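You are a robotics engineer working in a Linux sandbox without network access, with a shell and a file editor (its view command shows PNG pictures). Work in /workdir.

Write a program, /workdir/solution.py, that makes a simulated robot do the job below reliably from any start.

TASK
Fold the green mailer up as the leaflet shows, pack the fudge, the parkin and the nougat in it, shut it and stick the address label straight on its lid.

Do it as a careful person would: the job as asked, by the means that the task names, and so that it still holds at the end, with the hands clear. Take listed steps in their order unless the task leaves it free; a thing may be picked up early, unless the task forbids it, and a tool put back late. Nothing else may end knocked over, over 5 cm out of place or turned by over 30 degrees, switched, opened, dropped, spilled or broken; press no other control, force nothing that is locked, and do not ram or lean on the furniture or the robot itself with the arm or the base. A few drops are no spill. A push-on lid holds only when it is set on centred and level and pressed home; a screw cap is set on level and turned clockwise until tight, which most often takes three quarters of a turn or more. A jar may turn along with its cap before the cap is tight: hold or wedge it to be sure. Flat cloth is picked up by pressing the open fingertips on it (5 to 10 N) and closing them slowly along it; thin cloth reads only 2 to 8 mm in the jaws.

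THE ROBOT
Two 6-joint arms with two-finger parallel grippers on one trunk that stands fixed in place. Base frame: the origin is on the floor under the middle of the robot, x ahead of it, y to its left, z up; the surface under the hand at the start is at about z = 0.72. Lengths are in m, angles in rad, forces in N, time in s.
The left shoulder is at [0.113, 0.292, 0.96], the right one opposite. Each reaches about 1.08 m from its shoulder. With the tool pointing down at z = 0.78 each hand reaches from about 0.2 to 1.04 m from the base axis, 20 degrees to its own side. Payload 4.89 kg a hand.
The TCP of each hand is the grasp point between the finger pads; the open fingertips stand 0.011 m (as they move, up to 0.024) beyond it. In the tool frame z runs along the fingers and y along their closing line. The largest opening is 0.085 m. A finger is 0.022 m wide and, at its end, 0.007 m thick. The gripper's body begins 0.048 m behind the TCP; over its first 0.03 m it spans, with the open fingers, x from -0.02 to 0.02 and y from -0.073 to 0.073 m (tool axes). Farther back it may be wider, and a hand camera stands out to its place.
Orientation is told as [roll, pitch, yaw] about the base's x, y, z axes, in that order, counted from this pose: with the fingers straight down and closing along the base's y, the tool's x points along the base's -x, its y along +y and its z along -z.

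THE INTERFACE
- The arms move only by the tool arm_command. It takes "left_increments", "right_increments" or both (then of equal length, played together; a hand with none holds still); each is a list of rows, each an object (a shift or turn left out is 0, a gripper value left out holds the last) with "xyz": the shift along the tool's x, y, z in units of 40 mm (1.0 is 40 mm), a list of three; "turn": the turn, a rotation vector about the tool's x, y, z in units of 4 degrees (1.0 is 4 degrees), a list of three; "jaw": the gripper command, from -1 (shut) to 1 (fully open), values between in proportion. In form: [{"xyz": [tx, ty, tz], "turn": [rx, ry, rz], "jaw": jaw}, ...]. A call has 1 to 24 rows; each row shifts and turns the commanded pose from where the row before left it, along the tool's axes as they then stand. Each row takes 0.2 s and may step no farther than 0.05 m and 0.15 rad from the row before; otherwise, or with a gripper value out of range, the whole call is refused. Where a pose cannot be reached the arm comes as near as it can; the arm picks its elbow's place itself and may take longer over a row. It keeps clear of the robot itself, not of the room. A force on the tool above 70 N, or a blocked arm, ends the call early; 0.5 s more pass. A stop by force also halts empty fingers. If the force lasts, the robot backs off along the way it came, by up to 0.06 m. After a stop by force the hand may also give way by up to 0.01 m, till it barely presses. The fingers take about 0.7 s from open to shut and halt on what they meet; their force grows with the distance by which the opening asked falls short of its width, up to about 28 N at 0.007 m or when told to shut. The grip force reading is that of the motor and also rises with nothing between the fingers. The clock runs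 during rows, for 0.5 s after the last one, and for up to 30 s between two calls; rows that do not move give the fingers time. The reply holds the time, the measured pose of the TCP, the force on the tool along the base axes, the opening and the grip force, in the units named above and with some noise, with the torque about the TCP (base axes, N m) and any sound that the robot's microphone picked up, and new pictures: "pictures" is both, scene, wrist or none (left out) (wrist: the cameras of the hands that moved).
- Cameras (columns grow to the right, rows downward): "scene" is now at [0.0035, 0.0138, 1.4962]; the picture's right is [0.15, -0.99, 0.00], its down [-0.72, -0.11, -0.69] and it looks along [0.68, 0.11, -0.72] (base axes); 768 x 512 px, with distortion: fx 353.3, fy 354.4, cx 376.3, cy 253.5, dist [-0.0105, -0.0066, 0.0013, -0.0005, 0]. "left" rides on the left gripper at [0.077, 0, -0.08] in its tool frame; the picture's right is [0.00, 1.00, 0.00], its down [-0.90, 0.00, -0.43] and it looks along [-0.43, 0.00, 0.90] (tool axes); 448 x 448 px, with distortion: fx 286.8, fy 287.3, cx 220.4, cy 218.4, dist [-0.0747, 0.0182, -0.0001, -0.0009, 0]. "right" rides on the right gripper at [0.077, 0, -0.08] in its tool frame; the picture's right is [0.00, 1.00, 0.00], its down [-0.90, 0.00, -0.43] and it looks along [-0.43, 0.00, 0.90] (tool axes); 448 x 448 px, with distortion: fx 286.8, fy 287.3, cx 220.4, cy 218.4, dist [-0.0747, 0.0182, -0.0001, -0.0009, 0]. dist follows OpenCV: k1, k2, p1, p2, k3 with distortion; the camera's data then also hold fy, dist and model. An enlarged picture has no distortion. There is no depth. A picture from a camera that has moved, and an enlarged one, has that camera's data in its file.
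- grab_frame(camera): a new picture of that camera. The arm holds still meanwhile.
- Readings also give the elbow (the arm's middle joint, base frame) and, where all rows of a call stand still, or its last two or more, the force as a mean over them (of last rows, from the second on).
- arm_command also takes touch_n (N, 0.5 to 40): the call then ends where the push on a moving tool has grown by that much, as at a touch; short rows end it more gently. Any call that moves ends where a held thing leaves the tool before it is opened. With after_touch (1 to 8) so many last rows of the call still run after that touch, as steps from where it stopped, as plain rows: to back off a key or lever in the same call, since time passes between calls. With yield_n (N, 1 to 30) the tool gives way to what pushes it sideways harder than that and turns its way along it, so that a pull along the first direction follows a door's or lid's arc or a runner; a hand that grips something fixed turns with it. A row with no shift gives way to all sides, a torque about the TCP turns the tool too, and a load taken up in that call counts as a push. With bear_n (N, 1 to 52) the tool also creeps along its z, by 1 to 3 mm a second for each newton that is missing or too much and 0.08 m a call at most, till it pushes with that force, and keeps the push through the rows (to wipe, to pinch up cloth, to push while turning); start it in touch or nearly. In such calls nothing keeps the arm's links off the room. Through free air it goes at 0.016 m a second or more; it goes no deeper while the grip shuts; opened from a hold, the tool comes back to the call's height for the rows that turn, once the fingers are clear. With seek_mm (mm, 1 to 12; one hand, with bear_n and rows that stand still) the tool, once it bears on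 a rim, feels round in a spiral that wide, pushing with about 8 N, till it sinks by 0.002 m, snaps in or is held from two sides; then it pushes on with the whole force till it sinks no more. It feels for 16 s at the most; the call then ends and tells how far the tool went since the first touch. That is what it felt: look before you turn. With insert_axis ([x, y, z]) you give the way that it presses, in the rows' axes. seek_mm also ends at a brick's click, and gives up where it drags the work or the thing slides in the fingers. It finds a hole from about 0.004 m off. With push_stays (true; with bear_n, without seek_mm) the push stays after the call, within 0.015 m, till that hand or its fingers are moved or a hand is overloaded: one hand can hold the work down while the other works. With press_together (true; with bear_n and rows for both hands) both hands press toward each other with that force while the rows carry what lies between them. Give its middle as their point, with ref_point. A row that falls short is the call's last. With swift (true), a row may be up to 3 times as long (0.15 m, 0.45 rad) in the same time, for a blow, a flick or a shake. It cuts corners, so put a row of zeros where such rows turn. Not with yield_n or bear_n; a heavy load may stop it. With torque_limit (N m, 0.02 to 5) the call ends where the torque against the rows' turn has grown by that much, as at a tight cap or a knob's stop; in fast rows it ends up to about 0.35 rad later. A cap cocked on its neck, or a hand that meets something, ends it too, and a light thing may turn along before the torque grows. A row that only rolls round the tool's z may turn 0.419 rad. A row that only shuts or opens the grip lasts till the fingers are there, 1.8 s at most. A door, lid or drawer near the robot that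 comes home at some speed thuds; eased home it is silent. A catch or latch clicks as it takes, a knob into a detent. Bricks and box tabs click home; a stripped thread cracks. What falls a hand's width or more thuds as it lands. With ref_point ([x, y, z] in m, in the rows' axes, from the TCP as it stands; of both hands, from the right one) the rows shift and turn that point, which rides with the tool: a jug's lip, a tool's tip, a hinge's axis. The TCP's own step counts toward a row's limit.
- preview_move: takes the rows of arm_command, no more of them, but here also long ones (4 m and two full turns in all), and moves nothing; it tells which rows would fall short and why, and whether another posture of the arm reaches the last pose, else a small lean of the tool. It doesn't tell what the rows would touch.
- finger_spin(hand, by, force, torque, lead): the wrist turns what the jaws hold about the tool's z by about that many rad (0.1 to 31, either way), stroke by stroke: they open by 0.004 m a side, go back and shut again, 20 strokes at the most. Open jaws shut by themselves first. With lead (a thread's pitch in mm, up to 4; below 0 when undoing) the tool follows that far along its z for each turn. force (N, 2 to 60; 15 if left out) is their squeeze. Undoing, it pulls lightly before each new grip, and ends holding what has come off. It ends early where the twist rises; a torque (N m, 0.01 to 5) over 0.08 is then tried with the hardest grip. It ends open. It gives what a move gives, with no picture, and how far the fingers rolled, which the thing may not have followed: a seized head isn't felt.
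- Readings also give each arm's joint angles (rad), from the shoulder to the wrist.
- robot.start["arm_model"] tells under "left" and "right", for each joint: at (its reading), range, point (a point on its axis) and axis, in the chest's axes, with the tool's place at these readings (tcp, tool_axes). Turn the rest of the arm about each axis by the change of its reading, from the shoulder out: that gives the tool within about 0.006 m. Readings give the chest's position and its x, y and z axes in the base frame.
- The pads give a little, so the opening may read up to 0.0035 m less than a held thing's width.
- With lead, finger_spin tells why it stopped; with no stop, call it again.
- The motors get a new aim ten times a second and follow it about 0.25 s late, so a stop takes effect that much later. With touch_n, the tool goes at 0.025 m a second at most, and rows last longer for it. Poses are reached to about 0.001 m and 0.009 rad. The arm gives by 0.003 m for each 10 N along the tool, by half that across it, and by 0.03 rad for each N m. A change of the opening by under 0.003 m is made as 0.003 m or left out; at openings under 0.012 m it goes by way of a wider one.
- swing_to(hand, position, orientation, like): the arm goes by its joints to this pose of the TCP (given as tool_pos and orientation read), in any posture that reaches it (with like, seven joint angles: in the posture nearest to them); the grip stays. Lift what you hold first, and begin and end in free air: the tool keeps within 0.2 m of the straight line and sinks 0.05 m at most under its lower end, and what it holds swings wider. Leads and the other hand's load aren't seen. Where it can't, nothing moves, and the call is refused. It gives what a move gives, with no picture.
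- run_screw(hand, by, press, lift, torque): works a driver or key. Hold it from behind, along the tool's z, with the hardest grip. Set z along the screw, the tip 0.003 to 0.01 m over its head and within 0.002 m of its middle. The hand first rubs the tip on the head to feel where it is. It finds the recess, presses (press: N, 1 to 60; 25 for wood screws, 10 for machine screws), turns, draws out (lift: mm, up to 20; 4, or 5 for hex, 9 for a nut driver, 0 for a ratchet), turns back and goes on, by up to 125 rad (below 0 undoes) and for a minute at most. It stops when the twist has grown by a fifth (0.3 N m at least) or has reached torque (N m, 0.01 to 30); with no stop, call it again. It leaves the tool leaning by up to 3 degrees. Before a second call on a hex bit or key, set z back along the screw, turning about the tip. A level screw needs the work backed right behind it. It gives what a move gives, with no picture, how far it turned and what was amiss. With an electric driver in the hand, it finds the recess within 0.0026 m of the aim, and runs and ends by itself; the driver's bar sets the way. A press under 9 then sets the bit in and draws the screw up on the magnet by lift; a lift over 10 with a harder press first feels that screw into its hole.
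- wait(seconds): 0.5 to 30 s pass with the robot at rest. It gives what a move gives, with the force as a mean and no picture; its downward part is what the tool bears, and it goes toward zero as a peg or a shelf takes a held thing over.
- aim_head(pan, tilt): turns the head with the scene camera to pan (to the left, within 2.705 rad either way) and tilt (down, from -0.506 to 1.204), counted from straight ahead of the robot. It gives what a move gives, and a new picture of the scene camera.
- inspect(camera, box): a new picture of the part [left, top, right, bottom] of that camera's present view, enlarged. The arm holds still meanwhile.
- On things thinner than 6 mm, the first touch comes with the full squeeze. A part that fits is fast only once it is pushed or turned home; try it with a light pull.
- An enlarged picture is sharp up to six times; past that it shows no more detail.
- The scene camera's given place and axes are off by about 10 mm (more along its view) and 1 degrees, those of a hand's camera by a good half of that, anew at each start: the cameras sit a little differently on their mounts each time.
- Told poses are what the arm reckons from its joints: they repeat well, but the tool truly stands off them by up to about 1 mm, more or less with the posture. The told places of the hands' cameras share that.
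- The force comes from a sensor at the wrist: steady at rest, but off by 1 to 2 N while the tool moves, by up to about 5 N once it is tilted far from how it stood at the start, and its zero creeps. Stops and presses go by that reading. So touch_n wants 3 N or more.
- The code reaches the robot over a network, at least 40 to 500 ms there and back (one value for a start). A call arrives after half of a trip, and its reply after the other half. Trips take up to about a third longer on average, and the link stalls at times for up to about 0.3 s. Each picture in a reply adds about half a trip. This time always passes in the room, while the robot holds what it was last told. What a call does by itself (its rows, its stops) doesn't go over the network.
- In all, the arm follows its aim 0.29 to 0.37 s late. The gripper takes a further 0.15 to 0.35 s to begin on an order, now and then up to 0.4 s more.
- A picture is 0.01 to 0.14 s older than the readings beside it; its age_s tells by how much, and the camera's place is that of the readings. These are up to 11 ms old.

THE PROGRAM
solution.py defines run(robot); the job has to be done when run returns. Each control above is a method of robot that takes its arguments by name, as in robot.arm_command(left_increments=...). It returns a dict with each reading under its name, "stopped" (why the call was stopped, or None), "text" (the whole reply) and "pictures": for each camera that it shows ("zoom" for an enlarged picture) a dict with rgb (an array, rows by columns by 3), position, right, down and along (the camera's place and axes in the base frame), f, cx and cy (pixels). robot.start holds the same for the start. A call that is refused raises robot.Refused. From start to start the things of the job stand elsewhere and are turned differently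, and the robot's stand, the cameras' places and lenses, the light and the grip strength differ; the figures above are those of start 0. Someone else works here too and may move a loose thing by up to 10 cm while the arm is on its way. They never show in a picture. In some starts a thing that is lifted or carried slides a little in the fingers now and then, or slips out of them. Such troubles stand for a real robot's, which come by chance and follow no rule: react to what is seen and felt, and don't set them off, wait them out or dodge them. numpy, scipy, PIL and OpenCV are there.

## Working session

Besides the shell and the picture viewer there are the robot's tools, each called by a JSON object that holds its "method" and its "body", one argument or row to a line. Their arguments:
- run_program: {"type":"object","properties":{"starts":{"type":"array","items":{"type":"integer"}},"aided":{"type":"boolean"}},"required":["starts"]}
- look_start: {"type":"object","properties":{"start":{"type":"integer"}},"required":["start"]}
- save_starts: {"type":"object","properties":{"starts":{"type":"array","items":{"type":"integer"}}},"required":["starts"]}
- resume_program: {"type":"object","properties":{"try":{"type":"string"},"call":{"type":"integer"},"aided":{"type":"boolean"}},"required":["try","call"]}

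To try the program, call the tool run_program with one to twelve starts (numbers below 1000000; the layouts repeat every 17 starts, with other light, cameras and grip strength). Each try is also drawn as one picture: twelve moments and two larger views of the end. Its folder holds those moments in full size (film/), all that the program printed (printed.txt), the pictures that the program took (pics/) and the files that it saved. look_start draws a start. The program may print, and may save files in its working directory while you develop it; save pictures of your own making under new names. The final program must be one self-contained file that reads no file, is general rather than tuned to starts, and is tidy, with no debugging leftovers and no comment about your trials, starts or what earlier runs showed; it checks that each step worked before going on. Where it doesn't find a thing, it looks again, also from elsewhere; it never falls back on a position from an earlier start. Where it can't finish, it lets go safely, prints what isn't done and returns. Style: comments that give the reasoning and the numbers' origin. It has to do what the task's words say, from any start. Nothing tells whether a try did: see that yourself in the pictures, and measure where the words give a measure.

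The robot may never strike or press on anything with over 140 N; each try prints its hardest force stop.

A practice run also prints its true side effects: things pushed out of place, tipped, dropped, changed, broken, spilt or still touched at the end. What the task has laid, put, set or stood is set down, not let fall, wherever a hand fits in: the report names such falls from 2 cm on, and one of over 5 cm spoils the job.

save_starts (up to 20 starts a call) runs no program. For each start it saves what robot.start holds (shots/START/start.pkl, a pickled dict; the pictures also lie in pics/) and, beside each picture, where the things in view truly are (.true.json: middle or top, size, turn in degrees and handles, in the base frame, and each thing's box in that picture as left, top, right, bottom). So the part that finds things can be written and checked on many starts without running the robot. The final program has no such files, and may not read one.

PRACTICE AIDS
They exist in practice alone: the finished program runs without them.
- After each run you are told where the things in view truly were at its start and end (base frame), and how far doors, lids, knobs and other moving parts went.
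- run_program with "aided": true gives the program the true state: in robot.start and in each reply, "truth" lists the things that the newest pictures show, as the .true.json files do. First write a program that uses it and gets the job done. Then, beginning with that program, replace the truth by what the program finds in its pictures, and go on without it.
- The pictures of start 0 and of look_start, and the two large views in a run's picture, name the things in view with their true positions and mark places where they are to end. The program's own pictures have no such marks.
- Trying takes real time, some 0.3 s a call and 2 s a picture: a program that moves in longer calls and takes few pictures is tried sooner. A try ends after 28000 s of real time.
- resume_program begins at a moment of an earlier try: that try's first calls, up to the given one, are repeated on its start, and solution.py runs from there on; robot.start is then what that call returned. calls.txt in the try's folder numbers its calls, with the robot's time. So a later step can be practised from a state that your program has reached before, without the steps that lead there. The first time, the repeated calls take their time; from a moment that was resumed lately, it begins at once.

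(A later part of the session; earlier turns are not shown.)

```bash
cd /workdir; cat src/motion.py src/main.py
```

```text
from dataclasses import dataclass, replace
from functools import partial
from itertools import chain, product

import cv2
import numpy as np
from scipy import ndimage, optimize
from scipy.spatial.transform import Rotation

# ---------------------------------------------------------------------------
# Small geometry.  Lengths are in mm and angles in degrees throughout; they are
# converted only where the robot is read or commanded.
# ---------------------------------------------------------------------------

HANDS = ('left', 'right')
OTHER = {'left': 'right', 'right': 'left'}
SIDE = {'left': -1, 'right': 1}     # sign of the mailer's x on that hand's side
UP = np.array([0., 0., 1.])
TOOL_DOWN = np.diag([-1., 1., -1.])  # tool axes at orientation [0, 0, 0]
OPEN = 85.                          # widest opening
FINGER = 7.                         # thickness of a fingertip


class Failed(Exception):
    """A step did not work and cannot be put right."""


class Missed(Exception):
    """Something was not where it was thought to be; look and try again."""


def vec(*values):
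    return np.array(values, float)


def sin(angle):
    return np.sin(np.radians(angle))


def cos(angle):
    return np.cos(np.radians(angle))


def heading(v):
    return np.degrees(np.arctan2(v[1], v[0]))


def wrap(angle, period=360.):
    return (angle + period / 2) % period - period / 2


def unit(v):
    return v / np.linalg.norm(v)


def steps(first, last, step=6.):
    return np.linspace(first, last, int(np.ceil(abs(last - first) / step)) + 1)


def turn(rotation_vector):
    return Rotation.from_rotvec(np.radians(rotation_vector)).as_matrix()


def level(angle):
    """Level unit vector with this heading."""
    return vec(cos(angle), sin(angle), 0)


def tip_depth(opening):
    """How far the fingertips stand beyond the TCP: they swing on 57 mm links,
    from 24 mm when shut to 11 mm when open."""
    return 24.2 - 53 * (1 - np.sqrt(1 - (opening / 114.3 - 0.08) ** 2))


@dataclass
class Frame:
    """Where a thing stands: a point and a turn about the vertical."""
    origin: np.ndarray
    yaw: float

    def way(self, x, y, z=0.):
        return turn(self.yaw * UP) @ vec(x, y, z)

    def at(self, x, y, z=0.):
        return self.origin + self.way(x, y, z)

    def to_world(self, points):
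        return self.origin + np.asarray(points) @ turn(self.yaw * UP).T

    def to_local(self, points):
        return (np.asarray(points) - self.origin) @ turn(self.yaw * UP)


def gap_between(a, b):
    """How far two frames are apart, with their turn counted at a radius of 150 mm."""
    return np.linalg.norm(a.origin - b.origin) + 150 * abs(np.radians(wrap(a.yaw - b.yaw)))


@dataclass
class Pose:
    """A hand's pose.  The tool is first turned by yaw about the vertical, then
    leant by the level rotation vector lean.  Yaw is not wrapped, so that moving
    between two poses never takes the way through the wrist's end stop."""
    tcp: np.ndarray
    yaw: float
    lean: np.ndarray
    opening: float

    @property
    def axes(self):
        return turn(self.lean) @ turn(self.yaw * UP) @ TOOL_DOWN

    @property
    def tip(self):
        return self.tcp + self.axes[:, 2] * tip_depth(self.opening)

    def shifted(self, by):
        return replace(self, tcp=self.tcp + by)

    def at_height(self, z):
        return self.shifted((z - self.tip[2]) * UP)

    def jaws(self, opening):
        return replace(self, opening=opening)

    def turned(self, about, rotation_vector):
        rotation = turn(rotation_vector)
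        pose = pose_of(about + rotation @ (self.tcp - about), rotation @ self.axes @ TOOL_DOWN, self.opening)
        return replace(pose, yaw=self.yaw + wrap(pose.yaw - self.yaw))

    def toward(self, other, part):
        return Pose(self.tcp + part * (other.tcp - self.tcp), self.yaw + part * (other.yaw - self.yaw),
                    self.lean + part * (other.lean - self.lean), other.opening)


def pose_of(tcp, rotation, opening):
    """The pose of a tool that is turned by this matrix from pointing straight down."""
    back = rotation[:, 2]
    lean = np.degrees(np.arctan2(np.hypot(*back[:2]), back[2])) * level(heading(back) + 90)
    return Pose(tcp, heading(turn(-lean) @ rotation[:, 0]), lean, opening)


def tip_pose(tip, yaw, opening=0., lean=0., toward=0., corner=None):
    """Pose with the fingertips' middle at tip and the wrist leaning toward a
    heading.  With corner, a direction, it is the tips' foremost edge in that
    direction that lies at tip (a finger is 22 mm wide)."""
    pose = Pose(tip, yaw, lean * level(toward + 90), opening)
    axes = pose.axes
    offset = vec(0, 0, tip_depth(opening))
    if corner is not None:
        along = corner @ axes[:, :2]
        offset[:2] = np.sign(along) * (abs(along) > 0.1) * (11, opening / 2 + FINGER)
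    return pose.shifted(-axes @ offset)


# ---------------------------------------------------------------------------
# The arms
# ---------------------------------------------------------------------------

def arm_points(hand, pose):
    """Shoulder, elbow, the three wrist joints and the TCP for this pose in the
    arm's usual posture, or None if it is out of reach.  The link lengths are the
    distances between the joints of the robot's arm model."""
    mirror = vec(1, SIDE[hand], 1)      # work it out for the right arm
    pan_axis = vec(60, -420, 960)
    tcp, x, z = pose.tcp * mirror, pose.axes[:, 0] * mirror, pose.axes[:, 2] * mirror
    wrist3 = tcp - 242 * z
    out = wrist3 - pan_axis
    if np.hypot(*out[:2]) < 200:
        return None
    pan = heading(out) - np.degrees(np.arcsin(134 / np.hypot(*out[:2])))
    ahead, across = level(pan), level(pan + 90)
    link = unit(np.cross(z, across))
    wrist2 = wrist3 - 100 * link
    wrist1 = wrist2 - 127 * across
    reach = vec((wrist1 - pan_axis) @ ahead, wrist1[2] - pan_axis[2])
    span = np.linalg.norm(reach)
    # 425 + 392 mm is the straight arm; the last joint stops at 175 degrees.
    if not 150 < span < 805 or x @ link > cos(12):
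        return None
    rise = heading(reach) + np.degrees(np.arccos((span ** 2 + 425 ** 2 - 392 ** 2) / (850 * span)))
    elbow = pan_axis + 425 * (cos(rise) * ahead + sin(rise) * UP) + 7 * across
    return np.array([pan_axis + 138 * across, elbow, wrist1, wrist2, wrist3, tcp]) * mirror


def reaches(hand, *poses):
    return all(arm_points(hand, pose) is not None for pose in poses)


def arm_balls(hand, pose):
    """Balls (x, y, z, radius) that cover forearm, wrist, gripper and camera."""
    _, elbow, wrist1, wrist2, wrist3, tcp = arm_points(hand, pose)
    x, y, z = pose.axes.T
    half = pose.opening / 2
    links = [(elbow, wrist1, 60), (wrist1, wrist2, 62), (wrist2, wrist3, 62), (wrist3, tcp - 90 * z, 45),
             (tcp - 80 * z + 40 * x, tcp - 80 * z + 77 * x, 20)]
    for s in (-1, 1):
        links += [(pose.tip - 10 * z + s * (half + 3) * y, pose.tip - 40 * z + s * (half + 8) * y, 13),
                  (pose.tip - 50 * z + s * (half + 15) * y, tcp - 80 * z + s * 50 * y, 20)]
    return np.vstack([np.c_[np.linspace(a, b, 5), np.full(5, r)] for a, b, r in links])


def arm_gap(left, right):
    """Room between the two arms at these poses; negative if one can't be reached."""
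    if not (reaches('left', left) and reaches('right', right)):
        return -1e3
    a, b = arm_balls('left', left), arm_balls('right', right)
    return (np.linalg.norm(a[:, None, :3] - b[:, :3], axis=2) - a[:, None, 3] - b[:, 3]).min()


def raised(hand, pose, height):
    """The pose with the fingertips raised to this height, or as far toward it as the arm reaches."""
    options = (pose.at_height(z) for z in np.arange(height, pose.tip[2], -10))
    return next((option for option in options if reaches(hand, option)), pose)


def wrist_middle(hand, point):
    """The yaw at the middle of the wrist's range, for a hand that points down over this point."""
    out = point[:2] * vec(1, SIDE[hand]) - (60, -420)
    return SIDE[hand] * (heading(out) - np.degrees(np.arcsin(134 / max(np.hypot(*out), 200))))


def wrist_yaw(hand, point, yaw, period=360.):
    """Of the yaws equal to this one, that nearest the middle of the wrist's range."""
    middle = wrist_middle(hand, point)
    return middle + wrap(yaw - middle, period)


class Arms:
    """Turns absolute poses into the robot's incremental rows."""

    def __init__(self, robot):
        self.robot = robot
        self.reading = dict(robot.start)
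        self.aim = {hand: self.measured(hand) for hand in HANDS}    # the commanded poses
        self.pressing = set()
        self.sounds = []

    def call(self, name, **arguments):
        reply = getattr(self.robot, name)(**arguments)
        self.reading.update(reply)
        self.sounds += ['click'] * reply['text'].count('click')
        return reply

    def measured(self, hand):
        pose = pose_of(1000 * np.array(self.reading[hand + '_tool_pos']),
                       Rotation.from_euler('xyz', self.reading[hand + '_orientation']).as_matrix(),
                       float(np.clip(self.opening(hand), 0, OPEN)))
        return replace(pose, yaw=wrist_yaw(hand, pose.tcp - 242 * pose.axes[:, 2], pose.yaw))

    def opening(self, hand):
        return 1000 * self.reading[hand + '_opening']

    def force(self, hand):
        return np.array(self.reading[hand + '_wrist_force'])

    def heard(self, sound):
        return sound in self.reading['text']

    def go(self, hand, *poses, **options):
        return self.move({hand: poses}, **options)

    def insist(self, hand, pose, **options):
        """Go on to the pose although card slides between the fingers, which the
        robot takes for a lost grip."""
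        for _ in range(5):
            if not self.go(hand, pose, **options) or not self.heard('the held thing left'):
                return

    def move(self, paths, step=45., swing=8., **options):
        """Lead each hand through its poses, in step with the other, in rows of at
        most step mm and swing degrees.  Returns whether the move was stopped."""
        rows = {hand: [self.aim[hand]] for hand in paths}
        for k in range(max(map(len, paths.values()))):
            legs = {hand: (rows[hand][-1], path[min(k, len(path) - 1)]) for hand, path in paths.items()}
            count = max(self._rows_needed(a, b, step, swing) for a, b in legs.values())
            for hand, (a, b) in legs.items():
                rows[hand] += [a.toward(b, (i + 1) / count) for i in range(count)]
        for first in range(0, max(map(len, rows.values())) - 1, 24):
            part = {hand: poses[first:first + 25] for hand, poses in rows.items()}
            if self._play(part, options):
                return True
        return False

    @staticmethod
    def _rows_needed(a, b, step, swing):
        marks = Rotation.from_matrix([a.toward(b, t).axes for t in np.linspace(0, 1, 9)])
        angle = 8 * np.degrees((marks[:-1].inv() * marks[1:]).magnitude().max())
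        return max(1, int(np.ceil(max(np.linalg.norm(b.tcp - a.tcp) / step, angle / swing) - 1e-6)))

    def _play(self, part, options):
        """One arm_command.  The robot keeps a hand's commanded pose from call to
        call, except that a hand without rows settles where it stands and a stop
        leaves the aim as far along the rows as the tool got."""
        increments = {}
        for hand, poses in part.items():
            increments[hand + '_increments'] = [
                {'xyz': ((b.tcp - a.tcp) @ a.axes / 40).tolist(),
                 'turn': (np.degrees(Rotation.from_matrix(a.axes.T @ b.axes).as_rotvec()) / 4).tolist(),
                 **({'jaw': 2 * b.opening / OPEN - 1} if b.opening != a.opening else {})}
                for a, b in zip(poses, poses[1:])]
        stopped = self.call('arm_command', **increments, **options)['stopped']
        self.pressing -= set(part)
        for hand in HANDS:
            now = self.measured(hand)
            if self.heard(hand + ' hand out of reach'):
                self.aim[hand], stopped = replace(now, opening=part[hand][-1].opening), True
            elif hand in part and self.heard('the commanded pose is now the measured one'):
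                self.aim[hand] = now
            elif hand in part:
                self.aim[hand] = self._nearest(part[hand], now.tcp) if stopped else part[hand][-1]
            elif hand not in self.pressing:
                self.aim[hand] = replace(now, opening=self.aim[hand].opening)
        if self.heard('the arm was blocked'):
            raise Failed('an arm was blocked')
        return bool(stopped)

    @staticmethod
    def _nearest(poses, point):
        options = []
        for a, b in zip(poses, poses[1:]):
            line = b.tcp - a.tcp
            options.append(a.toward(b, np.clip((point - a.tcp) @ line / (line @ line + 1e-9), 0, 1)))
        return min(options, key=lambda pose: np.linalg.norm(pose.tcp - point))

    def travel(self, targets, height):
        """Go to these poses by way of a safe height of the fingertips."""
        self.move({hand: (raised(hand, self.aim[hand], height), raised(hand, pose, height), pose)
                   for hand, pose in targets.items()})

    def feel(self, hand, way, force=3., step=2.):
        """Move by way until something is touched; returns whether it was."""
        return self.go(hand, self.aim[hand].shifted(way), step=step, touch_n=force)

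    def jaws(self, hand, opening):
        self.go(hand, self.aim[hand].jaws(opening))

    def press(self, hand, force):
        """Come down on the work and go on pressing while the other hand works.
        The push is built up straight down (the arm gives 1 mm for 2 N), since a
        leaning tool that creeps along its fingers would shove the work aside."""
        if not self.feel(hand, -16 * UP):
            return False
        self.go(hand, self.aim[hand].shifted(-force / 2 * UP))
        self.hold_down(hand, -self.force(hand) @ self.aim[hand].axes[:, 2])
        return True

    def hold_down(self, hand, force):
        self.go(hand, self.aim[hand], bear_n=float(np.clip(force, 1, 50)), push_stays=True)
        self.pressing.add(hand)

    def let_up(self, hand, by=20.):
        """End a press.  The commanded pose lies deep in the work by then; it is
        raised first, and taken from the readings again once the hand is free."""
        depth = max(0., (self.measured(hand).tcp - self.aim[hand].tcp)[2])
        self.insist(hand, self.aim[hand].shifted((depth + by) * UP))
        self.settle(hand)

    def settle(self, hand):
        """Take the commanded pose of a free hand from the readings: increments add up small errors."""
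        now, aim = self.measured(hand), self.aim[hand]
        self.aim[hand] = replace(now, yaw=aim.yaw + wrap(now.yaw - aim.yaw), opening=aim.opening)


def run(robot):
    job = Job(robot)
    to_do = job.steps()
    try:
        while to_do:
            to_do[0][1]()
            to_do.pop(0)
    except (Failed, robot.Refused) as trouble:
        print(f'Stopped: {trouble}.  Not done: ' + ', '.join(name for name, _ in to_do) + '.')
        job.withdraw()
```

```bash
cd /workdir; cat src/bench.py src/fold.py
```

```text
# ---------------------------------------------------------------------------
# What all steps share: looking at the mailer, holding it, trying again
# ---------------------------------------------------------------------------

CLEAR = TABLE + 140         # fingertips pass over the walls, the sweets and the feeder
PARK = {hand: tip_pose(vec(400, -520 * SIDE[hand], TABLE + 300), 0) for hand in HANDS}    # out of the camera's way
ATTEMPTS = 4


def within_reach(hand, pose):
    """The pose, drawn toward the middle of the hand's range as far as it takes."""
    way = (vec(450, -300 * SIDE[hand], 0) - pose.tcp) * (1, 1, 0)
    return next(option for option in (pose.shifted(t * way) for t in np.linspace(0, 1, 21)) if reaches(hand, option))


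class Bench:
    def __init__(self, robot):
        self.arms = Arms(robot)
        self.eyes = Eyes(self.arms)
        self.box = None     # the mailer's frame
        self.folds = {}     # the angle of each crease that has been worked
        self.locked = set()     # the sides whose tabs have clicked home

    def park(self, *hands):
        away = {hand: PARK[hand] for hand in hands or HANDS if np.linalg.norm(self.arms.aim[hand].tcp - PARK[hand].tcp) > 10}
        if away:
            self.arms.travel(away, CLEAR)

    def withdraw(self):
        """Set down what the hands hold, end any press, and get them out of the way."""
        arms = self.arms
        for hand in HANDS:
            if arms.opening(hand) > arms.aim[hand].opening + 1.5:
                arms.feel(hand, (TABLE + 2 - arms.aim[hand].tip[2]) * UP)
                arms.jaws(hand, min(OPEN, arms.opening(hand) + 15))
            arms.let_up(hand)
        self.park()

    def look_down(self, hand, point, spin=0., height=300.):
        """A picture of the hand's camera from over this point."""
        tip = vec(*point[:2], TABLE + height)
        self.arms.travel({hand: within_reach(hand, tip_pose(tip, wrist_middle(hand, tip) + spin, OPEN))}, tip[2])
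        return self.eyes.grab(hand)

    def overviews(self):
        """Pictures of the table: from the head, then from each hand in turn."""
        self.park()
        yield self.eyes.grab('scene')
        for hand in HANDS:
            view = self.look_down(hand, vec(650, -300 * SIDE[hand]), height=340)
            self.park()
            yield view

    def picture(self, box, *states):
        return self.eyes.zoom(box.to_world(np.vstack([mailer_points(folds) for folds in states])))

    def find_blank(self):
        for view in self.overviews():
            box = search_mailer(view, {})
            if box:
                box, _ = fit_mailer([view], box, {})
                if Outline(view, box, {}).agreement(12) > 0.7:    # loosely: the camera's error is not known yet
                    return box
        raise Failed('the mailer is not to be seen')

    def calibrate(self):
        """The cameras sit up to 10 mm and 1 degree off on their mounts, and the folding
        needs 2 mm.  The flat blank is their target: a hand that sees it with its wrist
        turned both ways tells its true place, and with that the head's error."""
        for _ in range(ATTEMPTS):
            box = self.find_blank()
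            views = [self.picture(box, {})]
            places = [fit_mailer(views, box, {})[0]]
            for hand in HANDS:
                for spin in (-80, 80):
                    view = self.look_down(hand, box.at(*MIDDLE), spin)
                    views.append(view)
                    places.append(fit_mailer([view], cover_mailer(view, {}, [box]), {})[0])
                self.park(hand)
            self.box, _ = fit_mailer(views, places[0], {}, apart=places)
            # If the blank was moved meanwhile, the pictures do not agree with each other.
            again, _ = fit_mailer([self.picture(box, {})], places[0], {})
            if gap_between(again, places[0]) < 1.5 and min(Outline(view, self.box, {}).agreement(2) for view in views) > 0.6:
                self.eyes.errors.update({view.camera: view.error for view in views})
                return
        raise Failed('the pictures of the blank do not agree')

    def see(self, **expected):
        """Park the hands and find the mailer again: where it was, or else anywhere.
        The creases named have been worked, and should rest at these angles."""
        self.park()
        hoped = {**self.folds, **expected}
        free = set(expected) if self.locked else {'front', 'back', 'lid', *expected} & set(hoped)
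        yaws = self.box.yaw + np.arange(-60, 61, 10)    # once shut, it looks the same from behind
        guesses = (search_mailer(view, folds, yaws) for view in self.overviews() for folds in (hoped, self.folds))
        for guess in filter(None, chain([self.box], guesses)):
            view = self.picture(guess, hoped, self.folds)
            box, folds = fit_mailer([view], guess, hoped, free)
            for name in expected:
                folds[name] = best_fold(view, box, folds, name)
            box, folds = fit_mailer([view], box, folds, free)
            if Outline(view, box, folds).agreement() > 0.62:
                self.box, self.folds = box, folds
                return view
        raise Failed('the mailer is not to be seen')

    def check(self):
        """A glance past the arms: is the mailer still in its place?"""
        view = self.picture(self.box, self.folds)
        box, _ = fit_mailer([view], self.box, self.folds, reaches=(6, 4, 3, 2))
        if gap_between(box, self.box) > 6 or Outline(view, box, self.folds).agreement() < 0.5:
            raise Missed('the mailer has been moved')
        self.box = box

    def achieve(self, step, done, trouble, **expected):
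        """Do a step, and look whether it is done; if not, do it again."""
        for _ in range(ATTEMPTS):
            try:
                step()
                self.see(**expected)
            except Missed:
                self.withdraw()
                self.see(**{name: self.folds.get(name, 0) for name in expected})
            if done():
                return
        raise Failed(trouble)

    def come_down(self, hand, pose):
        """Come down to a pose from above, softly, in case something is in the way."""
        if self.arms.go(hand, pose, touch_n=7.):
            raise Missed('the hand met something')

    def onto_mailer(self, hand, pose):
        """Go over the pose, see that the mailer has not been moved, and come down."""
        self.arms.travel({hand: raised(hand, pose, max(CLEAR - 40, pose.tip[2] + 30))}, CLEAR)
        self.check()
        self.come_down(hand, pose)

    def pin(self, hand, pose, force):
        self.onto_mailer(hand, pose.shifted(10 * UP))
        if not self.arms.press(hand, force):
            raise Missed('the mailer was not under the hand')
        self.check()

    def slide(self, hand, spot, by, force):
        """Press on a thing at this spot and draw it along the table.  The fingers lean
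        the way that it goes, as far as they must to reach and to clear the mailer."""
        poses = (tip_pose(spot, wrist_yaw(hand, spot, heading(by), period), 0, lean, heading(by), -UP)
                 for lean in range(0, 51, 10) for period in (180, 360))
        pose = next((pose for pose in poses if min(clearance(hand, pose.shifted(z * UP), self.box, self.folds) for z in (0, 60)) > 0), None)
        if pose is None:
            raise Failed('a thing lies out of reach')
        self.arms.travel({hand: pose.shifted(40 * UP)}, CLEAR)
        if self.arms.feel(hand, -44 * UP):
            pressed = self.arms.aim[hand].shifted(-force / 2 * UP)
            self.arms.go(hand, pressed, pressed.shifted(by), step=8)
        self.arms.let_up(hand)


# ---------------------------------------------------------------------------
# Folding the tray
# ---------------------------------------------------------------------------

PRY = 56.                   # opening of the jaws that raise a flap
# A crease sets slowly: held for 8 s, it springs back to 0.6 of its bend.  Front and
# back wall can be bent until their ears meet the side flaps, and then rest at 80 degrees.
DWELL = 8.
WALL_BEND, EAR_BEND, WING_BEND, TUCK_BEND = 143., 148., 165., 85.
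SHUT = 83.                  # a lid that its tuck does not hold springs back to 70 degrees or less


class Flap:
    """All that hangs on one crease of the base, taken as one stiff panel."""

    def __init__(self, box, facing, distance, length, mirror=1):
        self.heading, self.mirror = box.yaw + facing, mirror
        self.out, self.along = level(self.heading), level(self.heading + 90 * mirror)
        self.crease = box.origin + distance * self.out + CARD / 2 * UP
        self.length = length
        self.pried = min(22., length / 6)    # how high its edge is lifted by friction

    def point(self, radius, angle, along):
        """A point on its outer face when it is raised by angle."""
        ray, normal = (cos(a) * self.out + sin(a) * UP for a in (angle, angle - 90))
        return self.crease + along * self.along + radius * ray + CARD / 2 * normal

    def pusher(self, point, yaw, lean=0.):
        """Fingers side by side along the crease, leaning outward, with the middle
        of their tips' inner edge at point."""
        return tip_pose(point, yaw, PRY, lean, self.heading, corner=-self.out)

    def prier(self, point, yaw, finger, skew, roll):
        """Open fingers with the outer corner of one (+1 or -1 along the crease) at
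        point; skew turns finger +1 ahead of the other, and roll raises it."""
        return tip_pose(point, yaw + skew * self.mirror, PRY, roll, self.heading - 90 * self.mirror,
                        corner=finger * self.along - self.out)

    def sweep(self, along, yaw, angles, lean):
        """Poses that push it through these angles.  While it is flatter than the
        fingers, its free edge rides on their side, held by friction and so by a
        squeeze along the card, until the push is steeper than the friction angle
        of 30 degrees.  Later the tips push on its face, and low down, where they
        bend no other crease."""
        poses = []
        for angle in angles:
            tilt = min(lean, angle / 3)
            depth = np.interp(angle, (10, 50), (self.pried - 2, 12))
            squeeze = np.interp(self.length * sin(angle), (30, 70), (2, 0.5))
            if angle < 90 - tilt:
                point = self.point(self.length - squeeze, angle, along) - depth * (sin(tilt) * self.out + cos(tilt) * UP)
            else:
                radius = self.length - squeeze - depth
                point = self.point(np.interp(angle, (100, 130), (radius, min(radius, 95))), angle, along)
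            poses.append(self.pusher(point, yaw, tilt))
        return poses

    def bend(self, along, yaw, angles, lean):
        radius = min(self.length - 12.5, 95)
        return [self.pusher(self.point(radius, angle, along), yaw, lean) for angle in angles]


def front_flap(box, mirror):
    return Flap(box, -90, HALF_DEPTH, 72.6, mirror)


def back_flap(box):
    return Flap(box, 90, HALF_DEPTH, 264.)


def side_flap(box, side):
    return Flap(box, 90 - 90 * side, HALF_LENGTH, 152., side)


def plan_front(box):
    """Of the ways to pin the base and raise the front wall, that which leaves most
    room between the arms: (room, hand, mirror, yaw, the other hand's pose).  The
    finger that pries keeps clear of the thumb notch, and the pin is in line with it."""
    plans = []
    for hand, mirror, flip, spin, away in product(HANDS, (-1, 1), (0, 180), (0, 90, 180, 270), (45, 90, 135)):
        other, flap, spot = OTHER[hand], front_flap(box, mirror), box.at(22 * mirror, 28, CARD)
        pin = tip_pose(spot, wrist_yaw(other, spot, box.yaw + spin), 0, 15, box.yaw + away)
        yaw = wrist_yaw(hand, box.origin, flap.heading + flip)
        poses = [flap.prier(flap.point(flap.length + 12, 0, 25), yaw, 1, 6, roll) for roll in (0, 10)]
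        gap = min(arm_gap(**{hand: pose, other: pin}) for pose in poses + flap.sweep(-10, yaw, (20, 70, 110, WALL_BEND), 15))
        if reaches(other, pin.shifted(60 * UP)) and reaches(hand, poses[0].shifted(60 * UP)):
            plans.append((gap, hand, mirror, yaw, pin))
    return max(plans, key=lambda plan: plan[0], default=(-1e3,))


def plan_drag(box, ways, along=0.):
    """The first of these ways that a hand can follow with the front wall in its grip,
    this far along it and below the thumb notch: (way, hand, poses), or None."""
    for way in ways:
        middle = way[len(way) // 2]
        for hand, flip in product(sorted(HANDS, key=lambda hand: SIDE[hand] * middle.origin[1]), (0, 180)):
            offset = wrist_yaw(hand, middle.origin, middle.yaw + flip) - middle.yaw
            poses = [tip_pose(at.at(along, -HALF_DEPTH, 32), at.yaw + offset) for at in (box, *way)]
            if all(abs(pose.yaw - wrist_middle(hand, pose.tcp)) < 160 and reaches(hand, pose.shifted(50 * UP)) for pose in poses):
                return way, hand, poses
    return None


class Folder(Bench):
    def pry(self, hand, flap, along, yaw, squeeze):
        """Get a finger below the edge of a flap that lies flat, and return the flap's
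        angle then.  No fingertip fits under the card, so one finger is pressed against
        the edge and lifts it by friction while the other stays down on the table,
        ready to take over."""
        arms, half, lift = self.arms, PRY / 2 + FINGER, flap.pried
        corner = flap.point(flap.length + 9, 0, along + half)
        start = flap.prier(corner, yaw, 1, 6, 0)
        arms.travel({hand: start.shifted(25 * UP)}, CLEAR)
        if not arms.feel(hand, -31 * UP) or arms.measured(hand).tip[2] > TABLE + 6:
            raise Missed('the fingers did not find the table')
        floor = arms.measured(hand).tip[2]
        arms.go(hand, arms.aim[hand].shifted(3 * UP), arms.aim[hand].at_height(floor + 0.1))
        free = arms.force(hand)
        while (arms.force(hand) - free) @ flap.out < 3:     # a touch that builds up no force was a rub on the table
            beyond = (arms.aim[hand].tcp - start.tcp) @ flap.out + 20
            if beyond < 1 or not arms.feel(hand, -beyond * flap.out, 4, 1):
                raise Missed("the fingers did not find the card's edge")
            edge = corner + arms.aim[hand].tcp - start.tcp
            arms.go(hand, arms.aim[hand].shifted(-squeeze * flap.out))
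        flap.crease = flap.crease + ((edge - corner) @ flap.out + 9) * flap.out

        def held(height):
            return edge + height * UP - (squeeze + height ** 2 / (2 * flap.length)) * flap.out
        roll = np.degrees(np.arcsin((lift - 1) / (2 * half)))
        low = held(lift) - 2 * half * cos(roll) * flap.along - (lift - 1) * UP
        arms.go(hand, *[flap.prier(held(t * lift), yaw, 1, 6, t * roll) for t in steps(0, 1, 2.5 / lift)[1:]])
        arms.go(hand, flap.prier(held(lift), yaw, 1, 0, roll), flap.prier(low, yaw, -1, -6, roll), swing=3)
        return np.degrees(np.arcsin((lift + 8) / flap.length))

    def take_up(self, hand, flap, angle, along, yaw, lean, squeeze=3.):
        """Get the fingers behind a flap that rests at this angle, and return its angle then."""
        if flap.length * sin(angle) < flap.pried + 8:
            angle = self.pry(hand, flap, along, yaw, squeeze)
            self.arms.go(hand, *flap.sweep(along, yaw, [angle], lean), swing=3)
        else:
            pose, = flap.sweep(along, yaw, [angle], lean)
            self.arms.travel({hand: pose.shifted(30 * flap.out)}, max(CLEAR, pose.tip[2] + 40))
            self.arms.go(hand, pose, step=10)
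        return angle

    def set_wall(self, hand, flap, angle, along, yaw, lean):
        """Bend a wall well past upright, let its crease set, and ease it back."""
        self.arms.go(hand, *flap.sweep(along, yaw, steps(angle, WALL_BEND, 3 if flap.length > 100 else 6), lean))
        self.arms.call('wait', seconds=DWELL)
        back = flap.bend(along, yaw, steps(WALL_BEND, 70, 10), lean)
        self.arms.go(hand, *back, back[-1].shifted(lean * 2 * flap.out))

    def raise_front(self):
        gap, *plan = plan_front(self.box)
        if gap < 10:
            raise Missed('the front wall is out of reach')
        hand, mirror, yaw, pin = plan
        self.pin(OTHER[hand], pin, 45)      # the card slides unless the pin's friction outdoes the squeeze
        flap = front_flap(self.box, mirror)
        angle = self.take_up(hand, flap, self.folds.get('front', 0), -10, yaw, 15, squeeze=4)
        self.set_wall(hand, flap, angle, -10, yaw, 15)
        self.arms.let_up(OTHER[hand])

    def drag(self, plan):
        """Take the mailer by its front wall and slide it along a planned way."""
        if plan is None:
            raise Failed('no hand can slide the mailer to a free place')
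        arms, (_, hand, poses) = self.arms, plan
        self.onto_mailer(hand, poses[0].jaws(60))
        arms.jaws(hand, 0)
        stopped = arms.opening(hand) < 1 or arms.go(hand, *poses[1:], step=20, swing=4)
        arms.jaws(hand, 60)
        turned = arms.aim[hand].yaw - poses[0].yaw
        offset = turn(turned * UP) @ (self.box.origin - poses[0].tcp)
        self.box = Frame(vec(*(arms.aim[hand].tcp + offset)[:2], TABLE), wrap(self.box.yaw + turned))
        if stopped:
            raise Missed('the front wall slipped from the fingers')

    def raise_back(self):
        """The back wall is raised by the far edge of the tuck.  The lid comes down over
        the base when it is bent, so the pin stands on the left flap."""
        spot = self.box.at(-158, -22, CARD)
        self.pin('left', tip_pose(spot, wrist_yaw('left', spot, self.box.yaw), 0, 35, self.box.yaw + 180, -UP), 30)
        flap, yaw = back_flap(self.box), self.box.yaw + 270
        angle = self.take_up('right', flap, self.folds.get('back', 0), 10, yaw, 30)
        self.set_wall('right', flap, angle, 10, yaw, 30)
        self.arms.go('right', tip_pose(self.box.at(320, 170, 130), 90))     # round the lid's wing
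        self.arms.let_up('left')

    def face(self, name, folds, x, y):
        """Where a spot of the blank lies on a panel's outer face, and the face's normal."""
        point, beyond = self.box.to_world(placed(name, folds, np.array([(x, y, -CARD / 2), (x, y, -CARD / 2 - 1)])))
        return point, beyond - point

    def against(self, name, angle, spot, lean, toward):
        """Shut fingers with their tips against the outer face of a panel that is folded by
        angle, at this spot of the blank; they lean toward a heading in the mailer's frame."""
        point, normal = self.face(name, {**self.folds, name: angle}, *spot)
        pose = tip_pose(point, self.box.yaw - SQUARE, 0, lean, self.box.yaw + toward)
        return pose.shifted(abs(normal @ pose.axes[:, :2]) @ (11, FINGER) * normal)

    def pin_base(self, hand):
        side = SIDE[hand]
        spot = self.box.at(45 * side, -2, CARD)
        self.pin(hand, tip_pose(spot, self.box.yaw + 90 + 90 * side, 0, 8, self.box.yaw + 90 - 90 * side), 25)

    def fold_ears(self, hand):
        """Turn in the ears on this hand's side.  At the back the fingers lean far out
        at first, to pass under the lid's wing."""
        arms, side = self.arms, SIDE[hand]
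        self.pin_base(OTHER[hand])
        for wall, end in (('front', -1), ('back', 1)):
            name = f'{hand} {wall} ear'

            def pose(angle):
                lean, swung = (np.interp(angle, (0, 45, 90, 150), knots) for knots in ((57, 55, 38, 20), (-20, 0, 20, 25)))
                if wall == 'front':
                    lean, swung = 15, -40 + angle / 2.5
                return self.against(name, angle, (144 * side, 88 * end), lean, 90 - side * (90 + end * swung))
            if self.folds.get(name, 0) < 72:
                start = pose(0).shifted(self.box.way(0, 14 * end))
                arms.travel({hand: start.shifted(self.box.way(60 * side, 0, 45))}, TABLE + 100)
                arms.go(hand, start, *map(pose, steps(0, EAR_BEND, 8)))
                arms.call('wait', seconds=DWELL)
                arms.go(hand, *map(pose, steps(EAR_BEND, 70, 15)), pose(70).shifted(self.box.way(90 * side, 0, 70)))
        arms.let_up(OTHER[hand])

    def rolled(self, side, angle, radius):
        """A point on an inner wall that is rolled in by angle while the outer wall
        stands upright.  Of the two creases at the top the outer one gives first."""
        hand, top = HANDS[side > 0], min(90, 0.7 * angle)
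        folds = {hand + ' outer': 90, hand + ' top': top, hand + ' inner': angle - top}
        return self.face(hand + ' inner', folds, side * (183 + radius), -20)[0]

    def straddle(self, side, angle, gap=0.5):
        """Jaws across a side wall: one fingertip on the inner wall, which is rolled
        in by angle, the other outside the outer wall.  An open finger curls up when
        it is pushed end on, so the hand leans to take the push on its pad."""
        out = self.box.way(side, 0)
        lean = np.interp(angle, (90, 120, 150), (25, 18, 0))
        inner = self.rolled(side, angle, 63)
        inner[2] = max(inner[2], TABLE + 17.5)      # from 160 degrees on, the wall rides up on its tabs
        opening = (HALF_LENGTH + CARD / 2 + gap - (inner - self.box.origin) @ out) / cos(lean)
        middle = inner + opening / 2 * (cos(lean) * out - sin(lean) * UP)
        return tip_pose(middle, self.box.yaw + 90, opening, lean, heading(out))

    def draw_walls_up(self, hand):
        """Hold the front and the back wall upright with one hand: its open fingers
        press on the tops of two ears and drag them toward each other."""
        arms, side = self.arms, SIDE[hand]

        def pose(z, opening):
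            return tip_pose(self.box.at(102 * side, -1, z), self.box.yaw + 90 + 90 * side, opening)
        arms.travel({hand: pose(86, OPEN)}, CLEAR)
        if not arms.feel(hand, -16 * UP):
            raise Missed('the ears were not under the hand')
        top = arms.measured(hand).tip[2] - TABLE
        arms.go(hand, *[pose(top - 3 + t * (68 - top), OPEN - 33 * t) for t in np.linspace(0, 1, 9)])
        arms.hold_down(hand, 14)

    def fold_side(self, hand):
        """Raise a side wall, roll its inner half in over the ears, and push its tabs
        into the slots.  The roll jams on the ears unless front and back wall stand
        upright; for the first side the other hand has to hold them so."""
        arms, side, other = self.arms, SIDE[hand], OTHER[hand]
        first = other not in self.locked
        self.pin_base(other)
        flap, yaw = side_flap(self.box, side), self.box.yaw + 90 + 90 * side
        angle = self.take_up(hand, flap, self.folds.get(hand + ' outer', 0), -20, yaw, 15)
        self.box = Frame(self.box.origin + flap.crease - side_flap(self.box, side).crease, self.box.yaw)
        if first:       # crease it and lay it back, so that it does not push the unpinned mailer away
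            arms.go(hand, *flap.sweep(-20, yaw, [*steps(angle, 55, 4), *steps(55, 27, 5)], 15))
            arms.let_up(other)
            self.draw_walls_up(other)
        arms.go(hand, *flap.sweep(-20, yaw, steps(30 if first else angle, 88, 4), 15))
        arms.go(hand, *[flap.pusher(self.rolled(side, a, 60), yaw, 15 - a / 4) for a in steps(0, 60, 8)])
        # A quarter turn about the finger that lies on the card brings the jaws across the wall.
        arms.go(hand, *[tip_pose(self.rolled(side, 60 + spin / 7.5, 62)
                                 + (11 * cos(spin) + (PRY / 2 + spin / 6.4 + FINGER) * sin(spin)) * flap.out,
                                 yaw - side * spin, PRY + spin / 3.2) for spin in steps(0, 90, 7.5)[1:]])
        arms.go(hand, self.straddle(side, 84, 5), step=5, swing=4)
        if first:
            arms.insist(other, arms.aim[other].at_height(TABLE + 72))
        roll = [self.straddle(side, a, np.interp(a, (100, 145), (3, 0.5))) for a in (100, 115, 130, 145, 160, 170)]
        for pose in roll:
            arms.insist(hand, pose, step=4, swing=3)
        self.push_tabs(hand)
        for pose in roll[::-1]:
            arms.insist(hand, pose, step=10)
        arms.insist(hand, arms.aim[hand].at_height(CLEAR))      # first: a wall that springs back clings to the fingers
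        arms.let_up(other)

    def push_tabs(self, hand):
        """Squeeze the rolled wall, which brings its tabs over the slots, and push it down.
        The pads begin to slide at about 30 N, with the arm 12 mm behind its aim; each
        stroke takes the tabs a little deeper, until both click."""
        arms, side = self.arms, SIDE[hand]
        home = self.straddle(side, 180).jaws(0).shifted(self.box.way(-0.7 * side, 0, 1))
        arms.sounds.clear()
        for _ in range(2 * ATTEMPTS):
            arms.insist(hand, home, step=2)
            if arms.opening(hand) > 13:     # the tabs stick on the floor: ease them by lifting
                arms.insist(hand, home.shifted(4 * UP), step=1)
            if arms.opening(hand) < 7:      # not three layers of card
                return
            if arms.opening(hand) < 13:
                for depth in (14, 18, 21, 24):
                    clicked = len(arms.sounds) >= 2
                    arms.insist(hand, home.shifted(-depth * UP), step=2)
                    if clicked:
                        break
                arms.insist(hand, replace(arms.aim[hand], tcp=arms.measured(hand).tcp), step=5)
            arms.insist(hand, arms.aim[hand].jaws(arms.opening(hand) + 11))
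            if len(arms.sounds) >= 2:
                self.locked.add(hand)
                self.folds.update({'front': 89.5, 'back': 89.5, hand + ' front ear': 90, hand + ' back ear': 90,
                                   hand + ' outer': 90, hand + ' top': 82, hand + ' inner': 98})
                return
            arms.insist(hand, home.jaws(arms.aim[hand].opening))
```

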